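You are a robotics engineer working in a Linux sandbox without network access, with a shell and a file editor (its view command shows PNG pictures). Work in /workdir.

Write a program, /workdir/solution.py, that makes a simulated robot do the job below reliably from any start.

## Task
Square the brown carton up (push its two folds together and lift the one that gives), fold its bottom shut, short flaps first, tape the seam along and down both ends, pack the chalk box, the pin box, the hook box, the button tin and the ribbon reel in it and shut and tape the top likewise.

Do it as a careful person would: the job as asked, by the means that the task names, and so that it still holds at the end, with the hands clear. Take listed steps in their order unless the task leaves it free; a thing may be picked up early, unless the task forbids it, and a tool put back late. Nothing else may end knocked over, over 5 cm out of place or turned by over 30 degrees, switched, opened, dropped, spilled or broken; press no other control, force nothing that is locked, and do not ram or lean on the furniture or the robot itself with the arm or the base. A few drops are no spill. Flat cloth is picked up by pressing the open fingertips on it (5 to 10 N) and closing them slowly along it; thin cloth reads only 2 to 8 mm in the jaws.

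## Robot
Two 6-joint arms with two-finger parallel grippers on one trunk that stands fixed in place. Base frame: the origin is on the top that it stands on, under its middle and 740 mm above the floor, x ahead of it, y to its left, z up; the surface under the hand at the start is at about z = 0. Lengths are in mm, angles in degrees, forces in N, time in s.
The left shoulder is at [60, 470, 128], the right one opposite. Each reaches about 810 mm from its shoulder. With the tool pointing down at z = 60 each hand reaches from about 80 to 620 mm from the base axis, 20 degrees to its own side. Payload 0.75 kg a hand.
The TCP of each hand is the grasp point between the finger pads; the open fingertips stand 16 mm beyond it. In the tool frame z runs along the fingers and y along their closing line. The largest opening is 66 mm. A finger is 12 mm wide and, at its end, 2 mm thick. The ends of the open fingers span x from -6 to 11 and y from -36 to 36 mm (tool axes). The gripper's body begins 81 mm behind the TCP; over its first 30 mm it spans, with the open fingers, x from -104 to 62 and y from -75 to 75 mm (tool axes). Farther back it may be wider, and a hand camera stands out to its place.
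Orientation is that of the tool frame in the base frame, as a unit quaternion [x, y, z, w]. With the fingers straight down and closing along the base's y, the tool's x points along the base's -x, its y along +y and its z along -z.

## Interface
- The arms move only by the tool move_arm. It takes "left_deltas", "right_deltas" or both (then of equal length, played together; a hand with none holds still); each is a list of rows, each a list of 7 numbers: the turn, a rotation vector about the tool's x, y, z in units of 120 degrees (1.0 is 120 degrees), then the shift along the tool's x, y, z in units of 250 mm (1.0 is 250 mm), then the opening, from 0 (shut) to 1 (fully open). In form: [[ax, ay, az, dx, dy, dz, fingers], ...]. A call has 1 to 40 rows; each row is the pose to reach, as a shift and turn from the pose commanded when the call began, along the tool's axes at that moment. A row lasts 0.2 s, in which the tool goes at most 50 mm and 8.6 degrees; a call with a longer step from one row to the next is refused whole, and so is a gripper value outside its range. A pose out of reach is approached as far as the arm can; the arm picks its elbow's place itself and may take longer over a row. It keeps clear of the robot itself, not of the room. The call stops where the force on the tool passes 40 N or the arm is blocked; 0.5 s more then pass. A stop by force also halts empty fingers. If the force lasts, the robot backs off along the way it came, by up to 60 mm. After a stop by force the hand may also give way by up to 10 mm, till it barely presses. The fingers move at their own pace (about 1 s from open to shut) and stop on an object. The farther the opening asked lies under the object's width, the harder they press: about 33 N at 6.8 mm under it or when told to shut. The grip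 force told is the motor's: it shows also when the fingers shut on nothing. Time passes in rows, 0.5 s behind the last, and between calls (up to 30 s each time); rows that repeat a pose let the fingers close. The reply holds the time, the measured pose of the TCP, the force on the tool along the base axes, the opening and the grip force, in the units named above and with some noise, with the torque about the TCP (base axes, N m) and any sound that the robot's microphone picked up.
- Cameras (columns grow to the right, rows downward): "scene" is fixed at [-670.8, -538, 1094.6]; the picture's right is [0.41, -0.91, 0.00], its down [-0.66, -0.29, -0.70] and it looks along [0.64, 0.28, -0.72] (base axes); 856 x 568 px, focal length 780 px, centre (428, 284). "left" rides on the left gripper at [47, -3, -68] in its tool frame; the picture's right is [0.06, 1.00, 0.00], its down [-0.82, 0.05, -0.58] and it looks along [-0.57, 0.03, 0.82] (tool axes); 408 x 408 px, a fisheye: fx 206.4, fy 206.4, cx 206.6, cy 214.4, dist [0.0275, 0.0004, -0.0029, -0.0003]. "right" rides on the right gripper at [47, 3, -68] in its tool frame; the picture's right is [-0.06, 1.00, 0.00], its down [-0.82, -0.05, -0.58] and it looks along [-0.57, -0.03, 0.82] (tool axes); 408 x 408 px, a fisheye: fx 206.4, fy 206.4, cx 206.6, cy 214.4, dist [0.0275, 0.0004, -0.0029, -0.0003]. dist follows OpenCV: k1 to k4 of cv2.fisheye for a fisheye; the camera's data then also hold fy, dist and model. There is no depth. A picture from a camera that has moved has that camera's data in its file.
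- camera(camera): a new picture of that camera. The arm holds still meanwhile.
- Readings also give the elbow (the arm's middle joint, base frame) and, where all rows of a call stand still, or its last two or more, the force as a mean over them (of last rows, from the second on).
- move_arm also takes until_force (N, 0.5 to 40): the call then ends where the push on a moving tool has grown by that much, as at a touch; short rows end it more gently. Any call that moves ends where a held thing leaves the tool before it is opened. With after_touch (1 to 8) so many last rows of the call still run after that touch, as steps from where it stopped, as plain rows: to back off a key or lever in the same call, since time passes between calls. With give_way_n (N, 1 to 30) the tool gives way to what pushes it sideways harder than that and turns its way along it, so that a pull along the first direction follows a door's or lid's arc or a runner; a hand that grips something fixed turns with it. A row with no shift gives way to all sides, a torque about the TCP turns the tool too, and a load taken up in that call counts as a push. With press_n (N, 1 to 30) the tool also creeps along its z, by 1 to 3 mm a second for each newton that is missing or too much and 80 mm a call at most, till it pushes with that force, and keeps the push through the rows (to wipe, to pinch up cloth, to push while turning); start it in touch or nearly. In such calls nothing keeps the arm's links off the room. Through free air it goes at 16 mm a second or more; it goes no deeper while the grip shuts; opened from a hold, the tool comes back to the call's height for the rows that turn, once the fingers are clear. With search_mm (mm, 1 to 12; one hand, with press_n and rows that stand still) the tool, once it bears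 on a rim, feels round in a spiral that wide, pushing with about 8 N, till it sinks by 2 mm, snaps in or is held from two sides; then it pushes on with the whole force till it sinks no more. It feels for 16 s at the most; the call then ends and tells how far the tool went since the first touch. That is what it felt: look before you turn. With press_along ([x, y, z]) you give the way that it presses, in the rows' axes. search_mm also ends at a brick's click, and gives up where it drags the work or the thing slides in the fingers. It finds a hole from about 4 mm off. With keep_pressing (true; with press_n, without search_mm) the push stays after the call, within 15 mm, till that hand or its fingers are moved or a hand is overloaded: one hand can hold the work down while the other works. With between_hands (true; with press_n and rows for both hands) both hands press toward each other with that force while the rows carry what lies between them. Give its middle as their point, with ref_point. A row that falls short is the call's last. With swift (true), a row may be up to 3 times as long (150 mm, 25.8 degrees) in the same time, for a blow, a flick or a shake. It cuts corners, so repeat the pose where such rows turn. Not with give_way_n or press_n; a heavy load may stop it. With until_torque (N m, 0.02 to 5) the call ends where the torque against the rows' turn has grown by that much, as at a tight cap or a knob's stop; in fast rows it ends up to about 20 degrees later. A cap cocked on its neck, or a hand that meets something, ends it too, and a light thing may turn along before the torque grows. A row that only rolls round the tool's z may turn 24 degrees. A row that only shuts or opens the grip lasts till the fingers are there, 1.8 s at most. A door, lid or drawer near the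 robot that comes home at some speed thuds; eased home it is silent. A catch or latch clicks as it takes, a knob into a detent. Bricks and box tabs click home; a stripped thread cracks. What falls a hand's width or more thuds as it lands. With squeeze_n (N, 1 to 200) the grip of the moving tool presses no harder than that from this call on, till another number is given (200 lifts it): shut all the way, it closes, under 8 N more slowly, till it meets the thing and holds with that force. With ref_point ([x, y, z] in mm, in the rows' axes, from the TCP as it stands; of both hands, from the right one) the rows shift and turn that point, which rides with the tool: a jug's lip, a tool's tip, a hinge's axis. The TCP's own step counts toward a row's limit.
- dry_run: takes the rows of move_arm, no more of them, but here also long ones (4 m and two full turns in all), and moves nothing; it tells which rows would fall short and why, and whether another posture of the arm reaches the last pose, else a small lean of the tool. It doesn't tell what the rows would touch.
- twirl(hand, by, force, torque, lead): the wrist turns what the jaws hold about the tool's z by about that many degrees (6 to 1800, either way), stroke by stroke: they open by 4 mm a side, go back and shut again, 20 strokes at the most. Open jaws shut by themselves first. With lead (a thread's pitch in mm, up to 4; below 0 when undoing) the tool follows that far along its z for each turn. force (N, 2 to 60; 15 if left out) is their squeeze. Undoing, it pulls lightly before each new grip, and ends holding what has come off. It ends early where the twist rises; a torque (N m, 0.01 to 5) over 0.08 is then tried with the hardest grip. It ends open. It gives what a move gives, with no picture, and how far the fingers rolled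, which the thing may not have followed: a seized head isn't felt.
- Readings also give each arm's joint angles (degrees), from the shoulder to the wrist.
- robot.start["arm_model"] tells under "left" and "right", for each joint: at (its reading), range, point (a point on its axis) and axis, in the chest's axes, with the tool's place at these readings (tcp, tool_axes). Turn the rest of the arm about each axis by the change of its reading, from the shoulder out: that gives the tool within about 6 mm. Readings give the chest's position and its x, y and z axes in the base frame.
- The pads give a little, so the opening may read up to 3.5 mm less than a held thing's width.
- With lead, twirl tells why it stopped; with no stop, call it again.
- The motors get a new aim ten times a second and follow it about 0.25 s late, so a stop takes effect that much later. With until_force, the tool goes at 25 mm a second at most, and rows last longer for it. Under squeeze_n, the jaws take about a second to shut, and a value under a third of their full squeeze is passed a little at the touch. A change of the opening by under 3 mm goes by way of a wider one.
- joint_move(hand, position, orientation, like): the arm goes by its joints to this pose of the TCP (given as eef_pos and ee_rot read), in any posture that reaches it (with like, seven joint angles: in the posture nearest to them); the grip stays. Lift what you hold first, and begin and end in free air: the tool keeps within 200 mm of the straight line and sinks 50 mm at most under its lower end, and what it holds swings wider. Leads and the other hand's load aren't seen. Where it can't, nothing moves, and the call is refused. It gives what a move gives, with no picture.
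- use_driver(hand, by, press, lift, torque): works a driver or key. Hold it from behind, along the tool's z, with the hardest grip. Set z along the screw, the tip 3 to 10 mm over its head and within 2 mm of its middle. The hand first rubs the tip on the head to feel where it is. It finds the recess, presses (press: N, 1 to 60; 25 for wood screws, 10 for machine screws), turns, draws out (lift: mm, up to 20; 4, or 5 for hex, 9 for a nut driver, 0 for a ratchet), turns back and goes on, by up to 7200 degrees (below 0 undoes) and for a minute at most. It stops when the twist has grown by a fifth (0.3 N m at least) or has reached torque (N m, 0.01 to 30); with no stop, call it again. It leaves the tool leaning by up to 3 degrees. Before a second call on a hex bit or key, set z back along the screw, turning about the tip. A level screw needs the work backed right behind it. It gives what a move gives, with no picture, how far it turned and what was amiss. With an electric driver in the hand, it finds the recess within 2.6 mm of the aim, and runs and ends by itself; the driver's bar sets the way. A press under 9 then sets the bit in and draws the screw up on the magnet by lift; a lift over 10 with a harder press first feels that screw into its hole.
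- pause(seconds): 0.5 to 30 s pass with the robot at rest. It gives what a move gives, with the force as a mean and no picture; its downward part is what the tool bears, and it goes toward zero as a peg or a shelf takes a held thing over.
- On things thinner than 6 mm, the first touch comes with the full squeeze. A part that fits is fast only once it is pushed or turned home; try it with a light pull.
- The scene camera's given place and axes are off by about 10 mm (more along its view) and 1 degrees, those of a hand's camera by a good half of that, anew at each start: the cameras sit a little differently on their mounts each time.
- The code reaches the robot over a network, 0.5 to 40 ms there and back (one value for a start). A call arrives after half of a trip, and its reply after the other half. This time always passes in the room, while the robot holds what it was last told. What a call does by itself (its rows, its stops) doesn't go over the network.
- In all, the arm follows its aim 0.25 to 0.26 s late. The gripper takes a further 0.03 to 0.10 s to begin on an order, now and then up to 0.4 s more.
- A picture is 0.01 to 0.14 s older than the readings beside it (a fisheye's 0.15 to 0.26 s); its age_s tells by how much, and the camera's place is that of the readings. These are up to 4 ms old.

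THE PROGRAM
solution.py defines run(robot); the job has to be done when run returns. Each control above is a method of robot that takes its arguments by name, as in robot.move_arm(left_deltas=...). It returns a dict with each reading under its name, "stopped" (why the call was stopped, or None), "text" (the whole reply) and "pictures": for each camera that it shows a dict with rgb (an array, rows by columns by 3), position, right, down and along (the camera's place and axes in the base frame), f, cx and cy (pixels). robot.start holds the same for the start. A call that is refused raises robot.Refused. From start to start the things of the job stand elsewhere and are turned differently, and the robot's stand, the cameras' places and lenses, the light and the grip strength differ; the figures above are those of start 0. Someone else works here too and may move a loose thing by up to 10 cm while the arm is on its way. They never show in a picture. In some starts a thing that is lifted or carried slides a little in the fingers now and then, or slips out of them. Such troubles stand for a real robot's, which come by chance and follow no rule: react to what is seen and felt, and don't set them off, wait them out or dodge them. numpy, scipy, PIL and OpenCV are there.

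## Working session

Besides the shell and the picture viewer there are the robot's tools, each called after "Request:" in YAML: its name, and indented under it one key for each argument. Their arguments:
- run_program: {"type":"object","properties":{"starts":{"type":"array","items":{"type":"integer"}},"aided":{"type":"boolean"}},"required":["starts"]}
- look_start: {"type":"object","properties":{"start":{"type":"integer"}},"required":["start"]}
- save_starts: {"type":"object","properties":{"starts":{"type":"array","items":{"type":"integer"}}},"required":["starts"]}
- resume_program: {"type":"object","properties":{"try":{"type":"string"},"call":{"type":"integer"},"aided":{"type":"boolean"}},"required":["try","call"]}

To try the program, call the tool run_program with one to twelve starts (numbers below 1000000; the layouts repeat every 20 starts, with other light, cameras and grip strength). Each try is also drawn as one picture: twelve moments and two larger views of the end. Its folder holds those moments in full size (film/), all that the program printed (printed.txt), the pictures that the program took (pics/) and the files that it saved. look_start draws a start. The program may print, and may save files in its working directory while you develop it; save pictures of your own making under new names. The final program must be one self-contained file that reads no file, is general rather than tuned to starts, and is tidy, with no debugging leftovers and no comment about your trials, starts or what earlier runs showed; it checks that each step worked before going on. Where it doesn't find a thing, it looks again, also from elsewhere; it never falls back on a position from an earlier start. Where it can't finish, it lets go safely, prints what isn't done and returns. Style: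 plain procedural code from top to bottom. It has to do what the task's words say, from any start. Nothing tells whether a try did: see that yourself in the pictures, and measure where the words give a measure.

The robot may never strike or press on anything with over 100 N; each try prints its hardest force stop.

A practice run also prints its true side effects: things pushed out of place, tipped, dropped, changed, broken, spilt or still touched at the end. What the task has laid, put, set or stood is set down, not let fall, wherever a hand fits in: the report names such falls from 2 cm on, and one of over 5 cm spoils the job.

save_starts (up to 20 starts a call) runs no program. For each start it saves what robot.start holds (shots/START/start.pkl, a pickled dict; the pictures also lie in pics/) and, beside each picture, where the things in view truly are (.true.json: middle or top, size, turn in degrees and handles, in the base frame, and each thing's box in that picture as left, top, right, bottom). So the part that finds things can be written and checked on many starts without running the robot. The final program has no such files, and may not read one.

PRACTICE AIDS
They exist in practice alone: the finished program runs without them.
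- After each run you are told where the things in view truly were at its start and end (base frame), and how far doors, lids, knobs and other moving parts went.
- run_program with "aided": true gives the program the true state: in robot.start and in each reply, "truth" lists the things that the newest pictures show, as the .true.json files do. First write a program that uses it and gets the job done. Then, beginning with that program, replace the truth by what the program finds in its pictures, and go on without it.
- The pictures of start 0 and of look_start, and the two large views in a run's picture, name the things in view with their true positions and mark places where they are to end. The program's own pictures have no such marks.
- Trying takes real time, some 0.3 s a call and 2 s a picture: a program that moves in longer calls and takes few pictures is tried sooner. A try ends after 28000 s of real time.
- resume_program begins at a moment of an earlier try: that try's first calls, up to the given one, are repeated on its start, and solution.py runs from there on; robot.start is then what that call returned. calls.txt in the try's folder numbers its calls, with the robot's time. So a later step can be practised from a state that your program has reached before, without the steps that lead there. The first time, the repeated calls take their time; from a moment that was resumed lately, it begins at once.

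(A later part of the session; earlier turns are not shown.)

```bash
cd /workdir && cat src/p2.py
```

```text
# ---------------------------------------------------------------- finding a shape in pictures

View = namedtuple('View', 'p R hand focal centre dist hsv shades hidden')
Paint = namedtuple('Paint', 'hue spread saturation')
Fit = namedtuple('Fit', 'pose values match')


def view_of(shot, hand):
    """A hand camera's picture, white-balanced on its grey parts. The black robot hides what is behind it."""
    rgb = cv2.GaussianBlur(shot['rgb'].astype(np.float32), (0, 0), 0.7)
    top = rgb.max(axis=2)
    grey = rgb[(rgb.min(axis=2) > 0.78 * top) & (top > 70) & (top < 252)]
    white = np.median(grey, axis=0) if len(grey) > 500 else np.full(3, 150, np.float32)
    rgb *= 1 + (white.mean() / white - 1) * np.clip((258 - top[..., None]) / 20, 0, 1)
    light = rgb.mean(axis=2, keepdims=True)
    hsv = cv2.cvtColor(rgb, cv2.COLOR_RGB2HSV)
    black = (top < 75) & (np.ptp(rgb, axis=2) < 9 + 0.2 * top)
    return View(*camera_pose(shot), hand, np.array([shot['f'], shot['fy']]), np.array([shot['cx'], shot['cy']]), shot['dist'], hsv,
                np.dstack([(rgb - light) / (light + 25), 0.6 * np.log(light + 25)]),
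                cv2.morphologyEx(black.astype(np.float32), cv2.MORPH_OPEN, np.ones((5, 5))))


def corrected(view, error):
    """The camera where it truly stands, given the errors of its arm."""
    mount = rig.mount[view.hand]
    R = view.R @ mount.R.T
    tool = bent(view.hand, Pose(view.p - R @ mount.p, R), error[:6])
    return view._replace(p=local(tool, *(mount.p + error[9:])), R=tool.R @ turn_by(error[6:9]) @ mount.R)


def fisheye(view, angle):
    return angle * np.polyval([*view.dist[::-1], 1], angle ** 2)


def project(view, points):
    ray = (points - view.p) @ view.R
    aside = np.hypot(ray[..., 0], ray[..., 1]) + 1e-9
    return view.centre + view.focal * ray[..., :2] * (fisheye(view, np.arctan2(aside, ray[..., 2])) / aside)[..., None]


def improved(misfit, change, doubt, weight, blur):
    """One robust least-squares step for unknowns that are each doubted by so much. Also returns the misfit that remains."""
    gaps = misfit(change)
    slopes = np.array([(misfit(change + nudged) - gaps) * 100 for nudged in np.diag(doubt / 100)]).T
    step = np.zeros(len(doubt))
    for _ in range(6):
        trust = weight / (1 + ((gaps + slopes @ step) / blur) ** 2) ** 2 / max(1, blur / 2) ** 2
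        step = -np.linalg.solve(slopes.T * trust @ slopes + np.eye(len(doubt)), slopes.T * trust @ gaps + change / doubt)
    return change + step * doubt, gaps + slopes @ step


def sample(image, pixels, outside=0.):
    flat = pixels.reshape(-1, pixels.shape[-2], 2).astype(np.float32)
    parts = [cv2.remap(image, flat[first:first + 30000], None, cv2.INTER_LINEAR, borderValue=outside)
             for first in range(0, len(flat), 30000)]
    return np.concatenate(parts).reshape(pixels.shape[:-1] + image.shape[2:])


def painted(view, paint):
    """1 where a picture has that colour, 0 where it has another and 0.5 where it is hidden."""
    hue, saturation = view.hsv[..., 0], view.hsv[..., 1]
    share = (np.clip((paint.spread - np.abs(wrapped(hue - paint.hue))) / 4 + 0.5, 0, 1)
             * np.clip(3 * saturation / paint.saturation - 2, 0, 1))
    return np.where(view.hidden > 0, 0.5, share).astype(np.float32)


def rim_points(faces):
    """Points along the sides of convex faces, and the step from each to the next."""
    points, steps = [], []
    for face in faces:
        count = 40 // len(face)
        sides = np.roll(face, -1, axis=0) - face
        points.append((face + sides * (np.arange(count)[:, None, None] + 0.5) / count).reshape(-1, 3))
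        steps.append(np.tile(sides / count, (count, 1)))
    return np.vstack(points), np.vstack(steps)


def first_hit(faces, eye, points):
    """How far towards each point a line of sight meets the nearest face: 1 at the point, infinite for none."""
    nearest = np.full(len(points), np.inf)
    for face in faces:
        normal = np.cross(face[1] - face[0], face[2] - face[1])
        share = (face[0] - eye) @ normal / ((points - eye) @ normal + 1e-9)
        inward = np.cross(normal, np.roll(face, -1, axis=0) - face)
        inside = ((eye + share[:, None] * (points - eye)) @ inward.T >= (face * inward).sum(axis=1)).all(axis=1)
        nearest = np.where(inside & (share > 0), np.minimum(nearest, share), nearest)
    return nearest


def rims_from(eye, faces):
    """The rim points; across each a unit vector, outwards on the silhouette; which are visible, and which on the silhouette."""
    points, steps = rim_points(faces)
    across = np.cross(steps, points - eye)
    across /= np.linalg.norm(across, axis=1, keepdims=True) + 1e-9
    distance = np.linalg.norm(points - eye, axis=1)
    visible = first_hit(faces, eye, points) > 1 - 4 / distance
    ahead, behind = (np.isfinite(first_hit(faces, eye, points + across * side * distance[:, None] / 150)) for side in (1, -1))
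    return points, np.where(ahead[:, None], -across, across), visible, visible & (ahead != behind)


def posed(pose, faces):
    return [pose.p + np.asarray(face, float) @ pose.R.T for face in faces]


def search(views, faces, paint, near, reach, swivel, step=10):
    """Tries level shifts and turns of a pose for that colour inside the shape's silhouette and another outside."""
    offsets = np.arange(-reach, reach + 1, step)
    shifts = np.array([[x, y, 0.] for x in offsets for y in offsets])
    probes = []
    for view in views:
        points, outwards, _, silhouette = rims_from(view.p, posed(near, faces))
        points, outwards = points[silhouette], outwards[silhouette]
        inner = np.vstack([points - outwards * step * 0.8, (points + points.mean(axis=0)) / 2])
        probes.append((view, cv2.GaussianBlur(painted(view, paint), (0, 0), 2), inner - near.p, points + outwards * step - near.p))
    best = (-np.inf, near)
    for angle in np.arange(-swivel, swivel + 1, 6):
        R = turn(Z, angle)
        score = np.mean([sign * sample(mask, project(view, near.p + shifts[:, None] + part @ R.T), 0.5).mean(axis=1)
                         for view, mask, inner, outer in probes for sign, part in ((2, inner), (-2, outer))], axis=0)
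        if score.max() > best[0]:
            best = (score.max(), Pose(near.p + shifts[score.argmax()], R @ near.R))
    return best[1]


def edges_near(view, mask, faces, blur):
    """For each rim point: the pixel of the likeliest edge across it, that direction, the edge's strength, and its weight."""
    points, across, visible, silhouette = rims_from(view.p, faces)
    pixels = project(view, points)
    along = project(view, points + rim_points(faces)[1] * 0.1) - pixels
    spacing = np.linalg.norm(along, axis=1, keepdims=True) + 1e-9
    normal = along[:, ::-1] * [1, -1] / spacing
    normal *= np.sign(((project(view, points + across) - pixels) * normal).sum(axis=1, keepdims=True))
    offsets = np.arange(-2.5 * blur - 3, 2.5 * blur + 3.1, 0.5)
    lines = pixels[:, None] + normal[:, None] * offsets[:, None]
    shades, colour = sample(view.shades, lines), sample(mask, lines)
    strength = np.linalg.norm(shades[:, 8:-4] - shades[:, 4:-8], axis=2)
    strength = strength / (strength + 0.1)
    strength[silhouette] *= np.clip(0.4 + 0.8 * (colour[:, :-12] - colour[:, 12:]), 0.1, 1.2)[silhouette]
    hidden = cv2.dilate(sample(view.hidden, lines, 1.), np.ones((1, 13)))[:, 6:-6]
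    score = strength * (hidden < 0.3) * np.exp(-0.5 * (offsets[6:-6] / blur) ** 2)
    peak = (strength >= cv2.dilate(strength, np.ones((1, 5)))) * score
    best = peak.argmax(axis=1)
    weight = (silhouette if blur > 5 else visible) * (hidden[:, hidden.shape[1] // 2] < 0.3) * np.minimum(1, 2 * spacing[:, 0])
    rows = np.arange(len(points))
    return lines[rows, best + 6], normal, peak[rows, best], weight


def refine(views, shape, paint, near, values=(), doubt=(), blurs=(9, 6, 4, 3, 2, 1.5, 1.5)):
    """Lays a shape's rims on the pictures' edges by its level pose and its own values. The match is the share that fits."""
    def state(change):
        return Pose(near.p + level(change), turn(Z, change[2]) @ near.R), np.add(values, change[3:])

    def faces(change):
        pose, own = state(change)
        return posed(pose, shape(*own))

    def misfit(change):
        points = rim_points(faces(change))[0]
        return ((np.concatenate([project(view, points) for view in views]) - targets) * normals).sum(axis=1)

    masks = [painted(view, paint) for view in views]
    change = np.zeros(3 + len(values))
    for blur in blurs:
        found = [edges_near(view, mask, faces(change), blur) for view, mask in zip(views, masks)]
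        targets, normals, strength, weight = map(np.concatenate, zip(*found))
        change, gaps = improved(misfit, change, np.array([40., 40., 20., *doubt]), weight * strength, blur)
    return Fit(*state(change), weight @ ((strength > 0.2) & (np.abs(gaps) < 1.5)) / (weight.sum() + 5))


def colour_patch(views, paint, near, reach):
    """The middle of the best lone patch of a colour, about as big as a fist, on the level of a point."""
    offsets = np.arange(-reach - 80, reach + 81, 4.)
    grid = near + X * offsets[:, None, None] + Y * offsets[None, :, None]
    shares = np.array([sample(painted(view, paint), project(view, grid), 0.5) for view in views])
    share = (shares * (shares != 0.5)).sum(axis=0) / ((shares != 0.5).sum(axis=0) + 0.2)
    score = (cv2.GaussianBlur(share, (0, 0), 4) - 1.5 * cv2.GaussianBlur(share, (0, 0), 10))[20:-20, 20:-20]
    return grid[20:-20, 20:-20][np.unravel_index(score.argmax(), score.shape)]


# ---------------------------------------------------------------- measuring the arms' errors

# joint angles from which the hand cameras see the bench and the room, with the wrists turned every way
SURVEY = [(5, 5, 60, 35, 110, 20), (20, -10, 75, 25, 100, 45), (30, -15, 90, 40, 70, 60), (40, 10, 60, 0, 118, 140),
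          (45, 15, 50, 20, 118, 70), (50, -10, 80, 0, 90, 0), (55, -10, 90, -40, 65, -30), (55, -5, 70, -30, 100, -70),
          (60, 10, 60, 10, 112, -40), (35, 5, 55, -20, 115, -40)]
ARM_DOUBT = np.array([0.7, 0.5, 0.5, 2.3, 1.8, 2., 0.5, 0.5, 0.5, 4., 4., 7.])


def look(hand):
    return corrected(view_of(rig.robot.camera(camera=hand)['pictures'][hand], hand), rig.error[hand])


def landmarks(view):
    """The picture's distinctive spots: their directions in the camera's axes and their descriptions."""
    grey = np.clip((view.shades[..., 3] - 1.95) * 175, 0, 255).astype(np.uint8)
    clear = (cv2.dilate(view.hidden, np.ones((7, 7))) == 0).astype(np.uint8)
    spots, marks = cv2.SIFT_create(700, contrastThreshold=0.02, enable_precise_upscale=True).detectAndCompute(grey, clear)
    flat = (np.array([spot.pt for spot in spots]) - view.centre) / view.focal
    radius, angles = np.linalg.norm(flat, axis=1) + 1e-9, np.linspace(0, 1.6, 400)
    angle = np.interp(radius, fisheye(view, angles), angles)
    return np.column_stack([flat * (np.sin(angle) / radius)[:, None], np.cos(angle)]), np.sqrt(marks / marks.sum(axis=1, keepdims=True))


def shared_landmarks(views):
    """For each spot that shows in two pictures: the numbers of the pictures, and its direction in each."""
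    found = [landmarks(view) for view in views]
    pairs, directions = [], []
    for i, j in combinations(range(len(views)), 2):
        (rays, marks), (other_rays, other_marks) = found[i], found[j]
        one, other, baseline = rays @ views[i].R.T, other_rays @ views[j].R.T, unit(views[j].p - views[i].p)
        plane = np.cross(baseline, one)
        may_meet = ((np.abs(plane @ other.T) < 0.2 * np.linalg.norm(plane, axis=1, keepdims=True))
                    & ((one @ baseline)[:, None] > other @ baseline - 0.2) & (one @ other.T > 0))
        unlike = np.sqrt(np.abs(2 - 2 * may_meet * (marks @ other_marks.T)))
        best, (least, second) = unlike.argmin(axis=1), np.partition(unlike, 1, axis=1)[:, :2].T
        sure = (least < np.minimum(0.75 * second, 0.45)) & (unlike.argmin(axis=0)[best] == np.arange(len(best)))
        pairs += [(i, j)] * sure.sum()
        directions += zip(rays[sure], other_rays[best[sure]])
    return np.array(pairs), np.array(directions)


def arm_errors(views):
    """The errors under which the lines of sight to shared spots meet, and how many of them then do."""
    pairs, directions = shared_landmarks(views)

    def misfit(change):
        cameras = [corrected(view, change[:12] if view.hand == LEFT else change[12:]) for view in views]
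        places, axes = np.array([camera.p for camera in cameras])[pairs], np.array([camera.R for camera in cameras])[pairs]
        rays = np.einsum('nvij,nvj->nvi', axes, directions)
        planes = np.cross((places[:, 1] - places[:, 0])[:, None], rays)
        return views[0].focal[0] * (planes[:, 0] * rays[:, 1]).sum(axis=1) / np.linalg.norm(planes, axis=(1, 2))

    change = np.zeros(24)
    for blur in (20, 12, 8, 5, 3, 2, 1.5, 1, 0.7, 0.7):
        change, gaps = improved(misfit, change, np.tile(ARM_DOUBT, 2), 0.6, blur)
    return {LEFT: change[:12], RIGHT: change[12:]}, np.abs(gaps) < 1


def calibrate():
    """Finds the errors of the joints and camera mounts from a look round."""
    nudge(RIGHT, Z * (345 - rig.aim[RIGHT].p[2]))
    views = []
    for change in (0, [-4, 0, 0, 5, -8, -15]):
        for q in SURVEY:
            swing(**{hand: pose_for(hand, np.add(q, change)) for hand in SHOULDER}, hold=2)
            views += [look(hand) for hand in SHOULDER]
        errors, met = arm_errors(views)
        if met.sum() > 1000 and met.mean() > 0.5:
            rig.error = errors
            rig.aim = {hand: bent(hand, pose, errors[hand][:6]) for hand, pose in rig.aim.items()}
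            return
    raise Trouble('the pictures do not tell where the hands truly are')


# ---------------------------------------------------------------- the things

HALF_LENGTH, HALF_WIDTH, FLAP = 114., 79., 75.  # the carton from outside
BOTTOM_UP, UPRIGHT = 121., 48.  # height of the walls' middle
SHORT_CREASE, LONG_CREASE, LID = 41.5, 45.5, 49.  # above the walls' middle
BOARD = np.array([135., 100., 12.])  # half length, half width, height
GUN_HEIGHT = 29.
HUB, ROLLER = np.array([131., 26.5, 0.]), np.array([236., -34., 0.])  # from the middle of the gun's handle
BROWN, RED = Paint(33, 14, 0.2), Paint(0, 15, 0.25)
Item = namedtuple('Item', 'length width height round paint')
ITEMS = {'chalk box': Item(62., 55., 28., False, Paint(52, 10, 0.2)), 'button tin': Item(56., 56., 28., True, RED),
         'hook box': Item(60., 45., 25., False, Paint(145, 30, 0.15)), 'ribbon reel': Item(56., 56., 28., True, Paint(322, 17, 0.2)),
         'pin box': Item(66., 42., 22., False, Paint(215, 25, 0.2))}


def oblong(first, last, half_width, *heights):
    return [np.array([[first, -half_width, z], [last, -half_width, z], [last, half_width, z], [first, half_width, z]]) for z in heights]


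def disc(centre, radius, *heights):
    return [np.array([[centre[0] + radius * cos(angle), centre[1] + radius * sin(angle), z] for angle in range(0, 360, 18)])
            for z in heights]


def board_shape():
    return oblong(-BOARD[0], BOARD[0], BOARD[1], 0, BOARD[2])


def item_shape(size):
    if size.round:
        return disc(Z, size.width / 2, 0, size.height)
    return oblong(-size.length / 2, size.length / 2, size.width / 2, 0, size.height)


def gun_shape():
    """The red hub and handle, then the roll of tape."""
    return disc(HUB, 37.5, 58) + oblong(-60, 70, 10.5, 20, 38) + disc(HUB, 53.5, 4, 54)


def sleeve_shape(angle):
    """The carton lying on a long wall, its short walls at an angle to it."""
    lean = 150 * np.array([cos(angle), 0, sin(angle)]) + Z * 4
    ends = np.array([[-112., 0, 2], [112., 0, 2]])
    ring = [ends[0], ends[1], ends[1] + lean, ends[0] + lean, ends[0]]
    return [np.array([one - Y * 119, other - Y * 119, other + Y * 119, one + Y * 119]) for one, other in zip(ring, ring[1:])]


def carton_shape(middle, shear, left, right, far, near):
    """The standing carton with its upper flaps at these angles: 0 is upright and 90 shut."""
    across = np.array([sin(shear), cos(shear), 0])
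    faces = []
    for out, along, crease, angle in ((across * 78, X * 113, LONG_CREASE, left), (-across * 78, X * 113, LONG_CREASE, right),
                                      (X * 113, across * 78, SHORT_CREASE, far), (-X * 113, across * 78, SHORT_CREASE, near)):
        top, inwards = out + Z * (middle + crease + 1), -unit(out - unit(along) * (out @ unit(along)))
        faces.append(np.array([out - along, out + along, top + along, top - along]))
        tip, along = top + (FLAP + 1) * (Z * cos(angle) + inwards * sin(angle)), along - unit(along) * 4
        faces.append(np.array([top - along, top + along, tip + along, tip - along]))
    return faces


def fit_board(views, near, reach, swivel):
    return refine(views, board_shape, BROWN, search(views, board_shape(), BROWN, near, reach, swivel))


def fit_item(views, name, near, reach):
    size = ITEMS[name]
    starts = [Pose(colour_patch(views, size.paint, near.p + Z * size.height, reach) - Z * size.height, near.R)]
    if not size.round:
        pose = search(views, item_shape(size), size.paint, starts[0], 8, 90, 4)
        starts = [pose, Pose(pose.p, turn(Z, 90) @ pose.R)]
    return max((refine(views, lambda: item_shape(size), size.paint, pose, blurs=(6, 4, 3, 2, 1.5, 1.5)) for pose in starts),
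               key=lambda fit: fit.match)


def fit_sleeve(views, near, reach, swivel, angles):
    return max((refine(views, sleeve_shape, BROWN, search(views, sleeve_shape(angle), BROWN, near, reach, swivel), [angle], [angle / 8])
                for angle in angles), key=lambda fit: fit.match)


def fit_carton(views, near, reach, swivel, middle, flaps):
    def shape(*values):
        return carton_shape(middle, *values)

    values = [0, *flaps]
    return refine(views, shape, BROWN, search(views, shape(*values), BROWN, near, reach, swivel), values, [4, 10, 10, 10, 10])


def fit_gun(views, near, reach, swivel):
    pose = search(views, gun_shape()[:3], RED, near, reach, swivel)
    return refine(views, gun_shape, RED, search(views, gun_shape()[:3], RED, pose, 12, 6, 4), blurs=(4, 3, 3, 2, 2, 1.5, 1.5))


# ---------------------------------------------------------------- looking

def viewpoint(hand, target, distance, slant, aside=0, camera_side=None):
    """A tool pose that looks at a point, slanted away from the shoulder as near to the wish as the arm allows, and from aside."""
    back = unit(level(SHOULDER[hand] - target))
    ahead = np.cross(Z, back) * MIRROR[hand]
    poses = []
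    for change in sorted(range(-40, 41, 5), key=abs):
        R = pointing(-Z - back * tan(slant + change) - ahead * tan(aside), back if camera_side is None else camera_side)
        poses.append(Pose(target - R[:, 2] * distance, R))
    return max(poses, key=lambda pose: min(joint_room(hand, pose), 9))


def look_from(**poses):
    for hand in poses:
        rig.opening[hand] = FULL_OPENING
    swing(**poses, hold=2)
    return [look(hand) for hand in poses]


def see(name, take, fit, near, sure=True):
    """Fits a thing to pictures taken of its likely place. Where it isn't there, it searches widely and looks from elsewhere."""
    for aside in (0, 10, -8, 16, 4):
        views = take(near, aside)
        found = fit(views, near, 40, 18) if sure else None
        if not sure or found.match < 0.65:
            wide = fit(views, near, 150, 60 if sure else 90)
            found = wide if not sure or wide.match > found.match + 0.1 else found
        if found.match > 0.5 and apart(found.pose, near)[0] < 70:
            return found, views
        if found.match > 0.4:
            near, sure = found.pose, True
    raise Trouble(f'the {name} is not to be seen')


def look_down_on(place, aside, distance=300):
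    """Two pictures by the left hand, as a shiny top may glare in one."""
    return (look_from(left=viewpoint(LEFT, place.p, distance, -10, aside))
            + look_from(left=viewpoint(LEFT, place.p, distance, 10, aside + 15, X + Y)))


def on_board(board, point):
    return (np.abs((point - board.p) @ board.R)[:2] < BOARD[:2]).all()


def see_goods(near, names, sure=True):
    """The board, and the named items on or beside it."""
    found, views = see('board', look_down_on, fit_board, near, sure)
    board, items = alike(found.pose, near), {}
    for name in names:
        def fit(pictures, place, reach, swivel=0):
            item = fit_item(pictures, name, Pose(level(place.p) + Z * BOARD[2], place.R), reach)
            return item if on_board(board, item.pose.p) else fit_item(pictures, name, shifted(item.pose, -Z * BOARD[2]), 20)

        found = fit(views, board, 240)
        if found.match < 0.55:
            found, _ = see(name, lambda place, aside: look_down_on(place, aside, 220), fit, found.pose if found.match > 0.3 else board)
        items[name] = found.pose
    return board, items


def see_sleeve(near, angles, sure=True):
    """The lying carton, and the angle to which it is open."""
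    def take(place, aside):
        spot = local(place, 60, 0, 70 * sin(angles[0]))
        return look_from(right=viewpoint(RIGHT, spot, 310, 0, aside, -X))

    found, _ = see('carton', take, lambda *where: fit_sleeve(*where, angles), near, sure)
    return found.pose, found.values[0]


def see_carton(near, middle, flaps, hands=(LEFT, RIGHT)):
    """The standing carton, and the angles of its left, right, far and near flap."""
    def take(place, aside):
        return look_from(**{hand: viewpoint(hand, local(place, z=middle + 40), 280, 30, aside + 10) for hand in hands})

    found, _ = see('carton', take, lambda *where: fit_carton(*where, middle, flaps), near)
    return found.pose, found.values[1:]


def see_gun(near, sure=True):
    def take(place, aside):
        return look_from(right=viewpoint(RIGHT, local(place, 100), 270, 0, aside))

    return see('tape gun', take, fit_gun, near, sure)[0].pose


def see_grip(box, middle, grip):
    look(RIGHT)
    look(LEFT)
    return grip
```

```bash
cd /workdir && cat src/p3.py
```

```text
# ---------------------------------------------------------------- sliding things about

WORK = placed(200, -20, 15)  # where both hands reach the carton and the tape gun passes the camera pole
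STATIONS = [(x, y) for x in range(130, 251, 15) for y in range(180, 331, 15)]  # for the board, left of the carton


def drag(ways, force):
    """Presses the fingertips of one or both hands on a thing and slides it along their ways. It takes two hands to turn it."""
    swing(**{hand: shifted(way[0], Z * 70) for hand, way in ways.items()})
    move(**{hand: shifted(way[0], Z * 20) for hand, way in ways.items()})
    settle(*ways)
    for hand in ways:
        touch(hand, -Z, 45)
    give = {hand: Z * (rig.aim[hand].p[2] - way[0].p[2]) for hand, way in ways.items()}
    if max(offset[2] for offset in give.values()) < 14:
        paths = {hand: ways[hand][:1] * 3 + path + path[-1:] * 2 for hand, path in in_steps(ways, 30, 6).items()}
        for step in range(1, min(len(path) for path in paths.values())):
            for hand, path in paths.items():
                softness = min(1.2, (np.linalg.norm(level(path[step].p - SHOULDER[hand])) / 420) ** 2)
                give[hand] = (give[hand] + 0.7 * level(path[step - 1].p - pose_of(hand).p) * (step > 2)
                              - Z * softness * np.clip(force - force_on(hand)[2], -10, 10))
            move(**{hand: shifted(path[step], give[hand]) for hand, path in paths.items()}, mm=15, deg=3)
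    move(**{hand: [Pose(pose_of(hand).p + Z * rise, rig.aim[hand].R) for rise in (5, 70)] for hand in ways})


def slide(hand, spot, way, opening, force):
    """Drags a thing by one spot through a list of its poses."""
    points = [local(pose, *spot) for pose in way]
    reaches = [np.linalg.norm(level(point - SHOULDER[hand])) for point in points]
    nearest = int(np.argmin(reaches))
    inward = way[nearest].R.T @ unit(level(SHOULDER[hand] - points[nearest]))
    rig.opening[hand] = opening
    drag({hand: [tips_at(point, slanted(pose.R @ inward, np.interp(reach, [240, 420, 600], [22, 0, -18]), pose.R @ inward))
                 for pose, point, reach in zip(way, points, reaches)]}, force)


def gap_to(name, item, points):
    """Level distance of points from an item's outline."""
    size = ITEMS[name]
    offset = ((points - item.p) @ item.R)[..., :2]
    if size.round:
        return np.linalg.norm(offset, axis=-1) - size.width / 2
    beyond = np.abs(offset) - [size.length / 2, size.width / 2]
    return np.linalg.norm(np.maximum(beyond, 0), axis=-1) + np.minimum(beyond.max(axis=-1), 0)


def free_spot(board, items, way):
    """The place on the board with most room for two fingertips."""
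    def worth(spot):
        points = [local(pose, *spot) for pose in way]
        reaches = [np.linalg.norm(level(point - SHOULDER[LEFT])) for point in points]
        nearest = int(np.argmin(reaches))
        across = way[nearest].R.T @ np.cross(Z, unit(level(SHOULDER[LEFT] - points[nearest])))
        tips = spot + np.outer([-30, 0, 30], across)
        room = [(BOARD[:2] - np.abs(tips[:, :2])).min() + 10, 35, min(reaches) - 130]
        room += [gap_to(name, item, board.p + tips @ board.R.T).min() for name, item in items.items()]
        return min(room) - 0.03 * np.linalg.norm(spot[:2])
    return max((np.array([x, y, BOARD[2]]) for x in range(-110, 111, 10) for y in range(-70, 71, 10)), key=worth)


def carried(items, board, place):
    """Where the items come to lie when the board is moved."""
    R = place.R @ board.R.T
    return {name: Pose(place.p + R @ (item.p - board.p), R @ item.R) if item.p[2] > 0 else item for name, item in items.items()}


def outline(pose, first, last, half_width):
    corners = [local(pose, x, y * half_width) for x, y in ((first, -1), (last, -1), (last, 1), (first, 1), (first, -1))]
    return np.vstack([np.linspace(*side, 12) for side in zip(corners, corners[1:])])


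def board_room(board, items, taken):
    """The board's least clearance from the points taken, the pole, the left arm's base and the back of the table."""
    beyond = np.abs((np.vstack([taken, [[48, 0, 0], [34, 34, 0], [0, 48, 0]]]) - board.p) @ board.R)[:, :2] - BOARD[:2]
    edge = outline(board, -BOARD[0], BOARD[0], BOARD[1])
    room = [beyond.max(axis=1).min(), (np.interp(edge[:, 1], [190, 260], [375, 320]) - edge[:, 0]).min()]
    return min(room + [gap_to(name, item, SHOULDER[LEFT]) - 95 for name, item in items.items()])


def slide_board(board, items, worth, enough, stations):
    """Slides the board to where it is worth most, till it is worth enough; returns it and the items as they then lie."""
    for attempt in range(5):
        places = [placed(x, y, yaw_of(board)) for x, y in stations]
        if worth(board, items) > enough:
            return board, items
        goal = max(places, key=lambda place: worth(place, carried(items, board, place)) - 0.02 * apart(place, board)[0])
        if worth(board, items) > worth(goal, carried(items, board, goal)) - 4 - 3 * attempt:
            return board, items
        way = [board, goal]
        if apart(board, goal)[0] > 150:
            low = min(way, key=lambda pose: pose.p[1])
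            way.insert(1, placed(min(low.p[0], 215), max(low.p[1], 110), yaw_of(board)))
        slide(LEFT, free_spot(board, items, way), way, 56, 16)
        board, items = see_goods(goal, items)
    raise Trouble('the board does not slide to its place')


def clear_board(board, items):
    """Makes room for squaring the carton up."""
    taken = np.vstack([outline(SQUARING, -140, 260, 122), outline(WORK, -HALF_LENGTH, HALF_LENGTH, HALF_WIDTH + 30)])
    return slide_board(board, items, lambda place, goods: min(25, board_room(place, goods, taken)), 8, STATIONS)[0]


def return_board(home, board):
    slide_board(*see_goods(board, []), lambda place, items: -apart(place, home)[0], -15, [home.p[:2]])


# ---------------------------------------------------------------- squaring up

SQUARING = placed(183, -45, -121)  # the wall that lies on the table, with the flat carton between pole and leaflet


def bring_sleeve(sleeve):
    """Slides the flat carton, whose x runs from its left fold to its right one, to where it is squared up."""
    for attempt in range(5):
        distance, angle = apart(sleeve, SQUARING)
        if distance < 9 + 2 * attempt and angle < 4 + attempt:
            return sleeve
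        if sleeve.p[1] < -230:
            way = [sleeve, placed(70 + 0.4 * sleeve.p[0], -205, yaw_of(sleeve))]
            slide(RIGHT, [-35, 0, 12], way, FULL_OPENING, 10)
        else:
            way = [sleeve, SQUARING]
            if sleeve.p[1] < -140:
                way.insert(1, placed(148, -130, (yaw_of(sleeve) + 3 * yaw_of(SQUARING)) / 4))
            rig.opening.update(left=0, right=0)
            drag({LEFT: [tips_at(local(pose, -90, 5, 9), pose.R @ slanted(X, 33, -X)) for pose in way],
                  RIGHT: [tips_at(local(pose, 65, 60, 13), pose.R @ slanted(X, 3, X)) for pose in way]}, 10)
            nudge(LEFT, Z * 80 + Y * 130)
        sleeve, _ = see_sleeve(way[-1], [2])
    raise Trouble('the flat carton does not slide to its place')


def squeeze_folds(u, start, force):
    """The right hand pushes the carton against the left one, keeping its height and line, till it bears with a force."""
    idle, backstop = force_on(RIGHT) @ u, pose_of(LEFT).p
    for _ in range(22):
        off = start.p - pose_of(RIGHT).p
        push = force_on(RIGHT) @ u - idle
        if push > force:
            return
        given, backstop = level(backstop - pose_of(LEFT).p), pose_of(LEFT).p
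        move(left=shifted(rig.aim[LEFT], given * 2 + u * 1.5 * (push > 5)),
             right=shifted(rig.aim[RIGHT], -u * (3 if push > 5 else 6) + (off - u * (off @ u)) * 0.8), mm=5)


def open_sleeve(sleeve, angle, force):
    """Pushes the two folds together and lifts the right one till the walls stand about square. Returns the right hinge."""
    u, v = sleeve.R[:, 0], sleeve.R[:, 1]
    flat = angle < 8
    left = tips_at(local(sleeve, -126, -12), slanted(u, 42, -v))
    right = tips_at(local(sleeve, 132 + 151 * cos(angle), -12, 0 if flat else 151 * sin(angle) - 6), slanted(-u, 4, u))
    rig.opening.update(left=0, right=0)
    swing(left=shifted(left, Z * 100), right=shifted(right, Z * 100))
    move(left=shifted(left, Z * 25), right=shifted(right, Z * 25))
    settle(LEFT, RIGHT)
    touch(LEFT, -Z, 45)
    left = Pose(left.p + Z * (pose_of(LEFT).p[2] - 4 - left.p[2]), left.R)
    if flat:
        touch(RIGHT, -Z, 45)
        right = Pose(right.p + Z * (pose_of(RIGHT).p[2] + 3 - right.p[2]), right.R)
    move(left=left, right=right, hold=1)
    settle(RIGHT)
    squeeze_folds(u, right, force if flat else 4)
    touching = {hand: Pose(pose_of(hand).p, rig.aim[hand].R) for hand in SHOULDER}
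    load = {hand: rig.aim[hand].p - touching[hand].p for hand in SHOULDER}
    for now in [step for step in (5, 8, 12, 20, 30, 45, 60, 75, 84) if step > angle]:
        share = np.clip(1.3 - now / 30, 0.3, 1) if flat else 1
        arc = 150 * (u * (cos(now) - cos(angle)) + Z * (sin(now) - sin(angle)))
        move(left=shifted(touching[LEFT], level(load[LEFT]) * share - Z * 4),
             right=shifted(touching[RIGHT], load[RIGHT] * share + arc), mm=8, hold=1)
    return level(pose_of(LEFT).p) + u * 238


def overbend(hinge, u):
    """Leans the walls over as far as they go, so that they spring back to square. Returns where the right hinge ends."""
    R = slanted(u, 26, u)

    def at(angle, sink):
        return tips_at(hinge + 153 * (u * cos(angle) + Z * sin(angle)) + u * 6 - Z * (6 + sink), R)

    move(right=[at(90, 0), at(97, 8)], deg=4, mm=8, hold=1)
    out = shifted(rig.aim[LEFT], Z * 40 - u * 30)
    move(left=[out, shifted(out, Z * 130 - u * 80)], mm=20)
    move(right=[at(105, 10), at(115, 10)], mm=8)
    move(right=[at(125, 10), at(135, 10), at(150, 10)], mm=5, until_force=15)
    hinge = level(pose_of(RIGHT).p + R[:, 2] * 16) + u * 102
    wait(25)
    move(right=[at(angle, min(8, (angle - 110) / 2)) for angle in (130, 120, 110, 100, 88, 76)], mm=10)
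    nudge(RIGHT, Z * 80 + u * 20)
    return hinge


def square_up():
    """Returns the pose of the wall that the opened carton lies on."""
    sleeve, angle = see_sleeve(placed(150, -270, -100), [2], sure=False)
    for force in (22, 26, 28, 28):
        if angle < 8:
            sleeve = bring_sleeve(sleeve)
        u = sleeve.R[:, 0]
        hinge = overbend(open_sleeve(sleeve, angle, force), u)
        sleeve, angle = see_sleeve(Pose(hinge - u * 112, sleeve.R), [90, 55, 25, 2])
        if abs(angle - 92) < 12:
            return sleeve
    raise Trouble('the carton does not stay square')


def push_past_pole(sleeve):
    """Pushes the opened carton along till the right hand can get at its bottom flaps."""
    u = sleeve.R[:, 0]
    travel = (sleeve.p[1] + 160) / -u[1]
    start = tips_at(local(sleeve, -134, 0, 35), slanted(u, 43, -u))
    rig.opening[LEFT] = FULL_OPENING
    swing(left=shifted(start, Z * 60 - u * 20))
    move(left=start)
    settle(LEFT)
    nudge(LEFT, u * (travel + 18), mm=12, hold=1)
    nudge(LEFT, Z * 110 + Y * 230 + X * 60)
    return see_sleeve(shifted(sleeve, u * travel), [85])


def stand_on_top(sleeve, angle):
    """Takes the lying carton by its upper bottom flap and stands it at the work place, bottom up."""
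    centre = local(sleeve, 151 * cos(angle), 0, 151 * sin(angle) - 73)
    hold = np.array([20., -100., 77.])
    grip = pointing([-sin(35) * cos(12), cos(35) * cos(12), -sin(12)], X)
    grasp = Pose(centre + sleeve.R @ hold, sleeve.R @ grip)
    before = shifted(grasp, grasp.R[:, 2] * -70)
    rig.opening[RIGHT] = FULL_OPENING
    swing(right=shifted(before, Z * 50 - Y * 40))
    move(right=before)
    settle(RIGHT)
    move(right=grasp, hold=1)
    set_jaws(RIGHT, 0, squeeze_n=200)
    swivel = wrapped(yaw_of(WORK) + 180 - yaw_of(sleeve))
    path = []
    for tipped, moved, turned in ((20, 0, 0), (45, 0.1, 0), (70, 0.4, 0), (90, 0.8, 0.2), (90, 1, 0.6), (90, 1, 1)):
        R = turn(Z, swivel * turned) @ sleeve.R @ turn(X, -tipped)
        point = sleeve.p + (WORK.p - sleeve.p) * moved + Z * (120 * sin(tipped) + 79 * cos(tipped) + 20)
        path.append(Pose(point + R @ hold, R @ turn(X, min(12, tipped / 5)) @ grip))
    move(right=path, mm=20, deg=6)
    settle(RIGHT)
    nudge(RIGHT, -Z * 20, mm=6, hold=1)
    set_jaws(RIGHT, 40)
    nudge(RIGHT, Z * 70)


# ---------------------------------------------------------------- flaps

def on_both_sides(at, steps):
    """Poses for both hands; side is 1 for the left hand and -1 for the right one."""
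    return {hand: [at(side, *np.atleast_1d(step)) for step in steps] for hand, side in ((LEFT, 1), (RIGHT, -1))}


def swing_both(at, step):
    swing(**{hand: way[0] for hand, way in on_both_sides(at, [step]).items()})


def spread_long_flaps(box, middle, last):
    """Bends them outwards, which makes room for the hands. Each open hand straddles a flap."""
    def at(side, angle, rise=0):
        out = box.R[:, 1] * side
        tip = (local(box, 0, 73 * side, middle + LONG_CREASE + rise)
               + 45 * (Z * cos(angle) + out * sin(angle)) + 3 * (Z * sin(angle) - out * cos(angle)))
        return tips_at(tip + 33 * (out * cos(10) - Z * sin(10)), slanted(-out, 10, box.R[:, 0]))

    rig.opening.update(left=FULL_OPENING, right=FULL_OPENING)
    swing_both(at, (-25, 70))
    move(**on_both_sides(at, [(-25, 50)]))
    settle(LEFT, RIGHT)
    move(**on_both_sides(at, [(-25, 5)]), mm=15)
    settle(LEFT, RIGHT)
    move(**on_both_sides(at, np.linspace(-10, last, 8)), mm=7, hold=1)
    wait(2)
    move(**on_both_sides(at, [last - 25, last - 50, (last - 65, 20), (last - 65, 80)]), mm=15)


# fingertips on their way round a short flap: inwards from the crease, height over it, slant of the hand. At first the
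# finger's back overhangs the flap's edge like a wedge, which presses the carton on the table.
SHORT_FLAP_ARC = [(-45, 54, -20), (-22, 50, -20), (0, 40, -20), (16, 30, -12), (32, 17, 2), (42, 2, 16), (43, -14, 16),
                  (34, -30, 10), (22, -40, 4)]


def fold_short_flaps(box, middle, seconds):
    """Both at once, and far down into the carton, so that they spring back level."""
    def at(side, inwards, height, slant):
        out, own = box.R[:, 0] * side, box.R[:, 1] * side
        return tips_at(local(box, (110 - inwards) * side, 0, middle + SHORT_CREASE + height),
                       pointing(-Z - out * tan(slant) - own * tan(19), own))

    rig.opening.update(left=0, right=0)
    swing_both(at, (-40, 115, -20))
    move(**on_both_sides(at, SHORT_FLAP_ARC[:1]))
    settle(LEFT, RIGHT)
    follow(**on_both_sides(at, SHORT_FLAP_ARC[1:]))
    wait(seconds)
    move(**on_both_sides(at, [(34, -25, 10), (44, 0, 14), (44, 40, 14), (30, 115, 0)]), mm=12)


# fingertips on their way round a long flap: distance from the seam, height over the crease, slant of the hand
LONG_FLAP_ARC = [(168, -5, 15), (148, 2, 18), (135, 22, 22), (112, 42, 28), (88, 54, 34), (64, 54, 42), (44, 42, 50),
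                 (34, 24, 56), (32, 10, 56), (32, -2, 56)]


def fold_long_flaps(box, middle):
    """Folds them from both sides, which also brings the carton to the work place. The right hand stays on its flap."""
    def at(side, across, height, slant):
        place = between(box, WORK, np.interp(across, [42, 88], [1, 0]))
        out = place.R[:, 1] * side
        R = slanted(-out, min(slant, 33) if side > 0 else slant, out)
        return tips_at(local(place, 10, across * side, middle + LONG_CREASE + height), R)

    rig.opening.update(left=56, right=56)
    swing_both(at, (168, 110, 15))
    move(**on_both_sides(at, LONG_FLAP_ARC[:1]))
    settle(LEFT, RIGHT)
    move(**on_both_sides(at, LONG_FLAP_ARC), mm=8, deg=3, hold=1)
    wait(8)
    move(left=[at(1, *step) for step in LONG_FLAP_ARC[-2:-6:-1] + [(88, 80, 34)]], mm=15)


def hold_long_flaps(box, middle):
    """The left hand takes over both flaps, one finger on each, at the near end."""
    a, b = box.R[:, 0], box.R[:, 1]
    back, across = b * sin(25) - a * cos(25), a * sin(25) + b * cos(25)

    def at(angle, rise=0):
        tip = (local(box, -68, 75, middle + LONG_CREASE + rise) - across * 26
               + 52 * (Z * cos(angle) - b * sin(angle)) + 8 * (b * cos(angle) + Z * sin(angle)))
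        return tips_at(tip, slanted(-back, 30, back))

    rig.opening[LEFT] = 50
    swing(left=at(10, 45))
    move(left=at(25, 20))
    settle(LEFT)
    move(left=[at(45), at(70), at(90), at(90, -20)], mm=8, hold=1)
    away = shifted(rig.aim[RIGHT], Z * 50 - b * 50)
    move(right=[away, shifted(away, Z * 60 - b * 80)])


# ---------------------------------------------------------------- the tape gun

GUN_GRIP = 50.  # ahead of the handle's middle; from there the handle's end comes to rest under the hand's bracket


def gun_grasp(gun):
    ahead = gun.R[:, 0]
    return Pose(local(gun, GUN_GRIP, 0, GUN_HEIGHT), slanted(ahead, 39, ahead))


def in_reach(hand, poses):
    return 'fall short' not in rig.robot.dry_run(**{hand + '_deltas': rows_for(hand, poses)})['text']


def take_gun():
    """Returns where the gun lay."""
    gun = see_gun(placed(50, -680, 0), sure=False)
    for _ in range(3):
        grasp = gun_grasp(gun)
        swing(right=shifted(grasp, Z * 130))
        if in_reach(RIGHT, [shifted(grasp, Y * 8)]):
            break
        goal = shifted(gun, -Y * 20)
        slide(RIGHT, HUB + Z * 2 * GUN_HEIGHT, [gun, goal], 50, 14)
        gun = see_gun(goal)
    rig.opening[RIGHT] = 58
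    move(right=shifted(grasp, Z * 40))
    settle(RIGHT)
    move(right=grasp, hold=1)
    settle(RIGHT)
    set_jaws(RIGHT, 0, squeeze_n=200)
    nudge(RIGHT, Z * 150, mm=15)
    return gun


def put_gun(gun):
    grasp = gun_grasp(gun)
    swing(right=shifted(grasp, Z * 190))
    move(right=shifted(grasp, Z * 70), hold=1)
    settle(RIGHT)
    move(right=grasp, mm=8, hold=1)
    settle(RIGHT)
    set_jaws(RIGHT, 54)
    nudge(RIGHT, Z * 120)


# the roller's aim: along the seam, over the lid, and how far the gun leans towards its way. The aim lies
# inside the carton; the arm's give turns that into the pressure that makes the tape stick.
UP_FAR_END = [(140, -50, 5), (100, -50, 5), (85, -50, 5), (88, -25, 5), (90, 0, 5), (90, 14, 5), (75, 14, 8), (60, 0, 10),
              (40, -12, 10), (0, -12, 10)]
DOWN_NEAR_END = [(-40, -15, 20), (-80, -15, 36), (-100, -10, 50), (-108, -2, 55), (-124, -2, 55), (-122, -10, 55),
                 (-112, -18, 55), (-100, -26, 55), (-92, -36, 55), (-90, -50, 55)]


def tape_seam(box, middle):
    a, b = box.R[:, 0], box.R[:, 1]
    ahead = np.array([cos(54), 0, sin(54)])
    grip = Pose(ahead * (ROLLER[0] - GUN_GRIP) - Y * ROLLER[1], np.column_stack([ahead, -Y, np.cross(ahead, -Y)]))

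    def at(along, height, lean):
        R = turn(b, -lean) @ np.column_stack([-Z, a, -b]) @ grip.R.T
        return Pose(local(box, along, 0, middle + LID + height) - R @ grip.p, R)

    nudge(RIGHT, Z * 120)
    swing(right=shifted(at(60, 150, 30), -Y * 230))
    move(right=[at(150, 40, 28), at(160, -10, 20), at(150, -45, 12)], hold=1)
    settle(RIGHT)
    grip = see_grip(box, middle, grip)
    move(right=[at(*step) for step in UP_FAR_END], mm=7, deg=2.5, hold=1)
    back = b * cos(30) + a * sin(30)
    side_hold = tips_at(local(box, -20, 58, middle + LID + 3), slanted(-back, 48, back))
    lifted = shifted(rig.aim[LEFT], Z * 50)
    rig.opening[LEFT] = 30
    move(left=[lifted, shifted(lifted, b * 90), shifted(side_hold, Z * 40), shifted(side_hold, Z * 15)])
    settle(LEFT)
    move(left=shifted(side_hold, -Z * 22), mm=8, hold=1)
    move(right=[at(*step) for step in DOWN_NEAR_END], mm=7, deg=2.5, hold=1)
    for lean in (50, 46, 42, 38, 34, 30):
        move(right=at(-90, -50, lean), deg=2, hold=1)
        if 'snap' in rig.reading['text']:
            break
    nudge(RIGHT, -a * 50 - b * 15, mm=10)
    nudge(RIGHT, Z * 90 - b * 70, mm=15)
    lifted = shifted(rig.aim[LEFT], Z * 40)
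    move(left=[lifted, shifted(lifted, Z * 50 + X * 80 + Y * 40)])
    nudge(RIGHT, X * 100 - Y * 130 + Z * 20)


def shut_and_tape(middle, spread):
    box, _ = see_carton(WORK, middle, (spread, spread, 0, 0))
    fold_short_flaps(box, middle, 12)
    box, _ = see_carton(box, middle, (spread, spread, 92, 92))
    fold_long_flaps(box, middle)
    box, _ = see_carton(WORK, middle, (50, 88, 92, 92), [LEFT])
    hold_long_flaps(box, middle)
    box, _ = see_carton(box, middle, (88, 88, 92, 92), [RIGHT])
    gun = take_gun()
    tape_seam(box, middle)
    put_gun(gun)
    return see_carton(WORK, middle, (88, 88, 92, 92))[0]


# ---------------------------------------------------------------- turning over and carrying

def turn_over(box):
    """Pinches the long walls between one left and two right fingertips and rolls the carton about that line."""
    def both(angle, height, share, gap):
        place = between(box, WORK, share)
        a, b = place.R[:, 0], place.R[:, 1]
        centre = local(place, 12 * sin(angle), 0, height)
        pivot = pointing(-b - Z * tan(35) - a * tan(25), -Z) @ turn(Z, 240)
        up, pitch = turn(b, -angle) @ (Z * cos(15) - a * sin(15)), 32 * cos(angle)
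        roller = pointing(b * cos(pitch) - up * sin(pitch), up)
        return tips_at(centre + b * (82 + gap), pivot), tips_at(centre - b * (82 + gap), roller)

    def go(*stages, **options):
        left, right = zip(*[both(*stage) for stage in stages])
        move(left=list(left), right=list(right), **options)

    rig.opening.update(left=0, right=FULL_OPENING)
    swing(*[shifted(pose, Z * 60) for pose in both(0, 130, 0, 22)])
    go((0, 115, 0, 25), (0, 115, 0, 15))
    settle(LEFT, RIGHT)
    go((0, 115, 0, -9), mm=5, hold=1)
    go(*[(angle, height, share, -9) for angle, height, share in (
        (0, 150, 0), (15, 180, 0.2), (45, 190, 0.4), (90, 190, 0.6), (135, 190, 0.8), (165, 120, 1), (180, 80, 1))], mm=15, deg=6)
    go((180, 50, 1, -9), mm=6, hold=1)
    go((180, 55, 1, 20), mm=8)
    go((180, 190, 1, 30))


def clear_carton(box):
    """Slides the packed carton between both hands to the right, off the board's place."""
    def both(place, gap, height=55):
        b = place.R[:, 1]
        return (tips_at(local(place, 0, HALF_WIDTH + 5 + gap, height), slanted(-b, np.interp(place.p[1], [-140, -35], [62, 25]), b)),
                tips_at(local(place, 0, -HALF_WIDTH - 7 - gap, height), slanted(b, 15, -b)))

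    def go(*stages, **options):
        left, right = zip(*[both(*stage) for stage in stages])
        move(left=list(left), right=list(right), **options)

    way = [placed(180, -25, 15), placed(177, -35, -15), placed(155, -140, -15), placed(165, -255, -5)]
    rig.opening.update(left=FULL_OPENING, right=FULL_OPENING)
    swing(*both(box, 15, 130))
    go((box, 15))
    settle(LEFT, RIGHT)
    go((box, -4), mm=5)
    go(*[(place, -4) for place in way], mm=12, deg=3, hold=1)
    go((way[-1], 6, 60), (way[-1], 6, 160), mm=15)
    return way[-1]


# ---------------------------------------------------------------- packing

HAND_CORNERS = np.array([[x, y, z] for x, y, z in (
    [(-104, y, -81) for y in (-21, 21)] + [(62, y, -53) for y in (-15, 15)]
    + [(x, y, z) for x in (-18, 18) for y in (-75, 75) for z in (-81, -111)])], float)


def grasp_room(name, grasp, items, box):
    """The least clearance of a grasp: from the arm's limits and base, the other items and the carton's flaps."""
    half = ITEMS[name].width / 2 + 18
    fingers = grasp.p + np.array([[x, y, 0] for x in (-10, 10) for y in (-half, half)]) @ grasp.R.T
    corners = grasp.p + HAND_CORNERS @ grasp.R.T
    offset = np.abs((corners - box.p) @ box.R)
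    room = [2 * joint_room(LEFT, shifted(grasp, Z * rise)) for rise in (0, 45)]
    room.append(np.linalg.norm((corners - SHOULDER[LEFT])[:, :2], axis=1).min() - 100)
    room.append((offset - [HALF_LENGTH, 135, 165]).max(axis=1).min())
    room += [gap_to(other, item, fingers).min() + 8 for other, item in items.items() if other != name]
    return min(room)


def item_grasp(item, bracket_side, lean):
    out = turn(Z, bracket_side)[:, 0]
    return Pose(item.p + Z * 24 - out * 8 * sin(lean), slanted(out, lean, -out))


def best_grasp(name, items, box):
    """Returns the clearance, the compass direction of the hand's bracket and the lean."""
    item = items[name]
    sides = range(0, 360, 20) if ITEMS[name].round else (yaw_of(item), yaw_of(item) + 180)
    return max((min(grasp_room(name, item_grasp(item, side, lean), items, box), 22 - abs(lean - 22) / 10), side, lean)
               for side in sides for lean in (16, 22, 28))


def pick(name, item, side, lean):
    size = ITEMS[name]
    rig.opening[LEFT] = min(FULL_OPENING, size.width + 18)
    grasp = item_grasp(item, side, lean)
    swing(left=Pose(np.array([245., 185., 200.]), grasp.R))
    move(left=shifted(grasp, Z * 45), hold=1)
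    settle(LEFT)
    seen = fit_item([look(LEFT)], name, item, 20).pose
    if not size.round:
        side += wrapped(yaw_of(seen) - yaw_of(item), 180)
    grasp = item_grasp(seen, side, lean)
    move(left=shifted(grasp, Z * 30), hold=1)
    settle(LEFT)
    touch(LEFT, -Z, 50)
    rig.aim[LEFT] = Pose(pose_of(LEFT).p, grasp.R)
    nudge(LEFT, Z * 3)
    height = pose_of(LEFT).p[2] - item.p[2]
    set_jaws(LEFT, 0, squeeze_n=20)
    nudge(LEFT, Z * 45, mm=15)
    return height


def place(name, box, floor, hang, lean):
    """Boxes are stacked right of the middle and round things left of it, clear of where the short flaps swing."""
    size = ITEMS[name]
    across = 33 if size.round else -31
    side = yaw_of(box) + (90 - 25 if size.round else -90)
    out = turn(Z, side)[:, 0]
    goal = Pose(local(box, 0, across, floor + hang) - out * 8 * sin(lean), slanted(out, lean, -out))
    above = Pose(local(box, 0, across * 0.6, 205), slanted(out, 5, -out))
    move(left=Pose(np.array([245., 185., 205.]), rig.aim[LEFT].R))
    swing(left=above)
    move(left=Pose(local(box, 0, across * 0.7, 130), slanted(out, 10, -out)), hold=1)
    settle(LEFT)
    move(left=shifted(goal, Z * 22), mm=12, hold=1)
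    settle(LEFT)
    touch(LEFT, -Z, 40)
    rig.aim[LEFT] = Pose(pose_of(LEFT).p, goal.R)
    nudge(LEFT, Z)
    set_jaws(LEFT, min(FULL_OPENING, size.width + 14))
    move(left=[shifted(rig.aim[LEFT], Z * 50 - out * 8), above], mm=20)


def pack(box, board):
    floors = {True: 6., False: 6.}
    taken = outline(box, -HALF_LENGTH, HALF_LENGTH, HALF_WIDTH + 10)
    for count, (name, size) in enumerate(ITEMS.items()):
        def worth(place, items):
            room = min(25, board_room(place, items, taken))
            return room if room < 3 else min(room + 10, best_grasp(name, items, box)[0])

        board, items = slide_board(*see_goods(board, list(ITEMS)[count:]), worth, 8, STATIONS)
        _, side, lean = best_grasp(name, items, box)
        hang = pick(name, items[name], side, lean)
        place(name, box, floors[size.round], hang, lean)
        floors[size.round] += size.height
    return board


# ---------------------------------------------------------------- the job

def run(robot):
    connect(robot)
    calibrate()
    home, items = see_goods(placed(240, 100, 0), ITEMS, sure=False)
    board = clear_board(home, items)
    stand_on_top(*push_past_pole(square_up()))
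    spread_long_flaps(see_carton(WORK, BOTTOM_UP, (0, 0, 0, 0))[0], BOTTOM_UP, 85)
    box = shut_and_tape(BOTTOM_UP, -30)
    turn_over(box)
    box, _ = see_carton(WORK, UPRIGHT, (-8, -8, -8, -8))
    spread_long_flaps(box, UPRIGHT, 110)
    box, _ = see_carton(box, UPRIGHT, (-45, -45, -8, -8))
    swing(right=Pose(np.array([230., -400., 280.]), DOWN))
    board = pack(box, board)
    box = shut_and_tape(UPRIGHT, -45)
    clear_carton(box)
    return_board(home, board)
```

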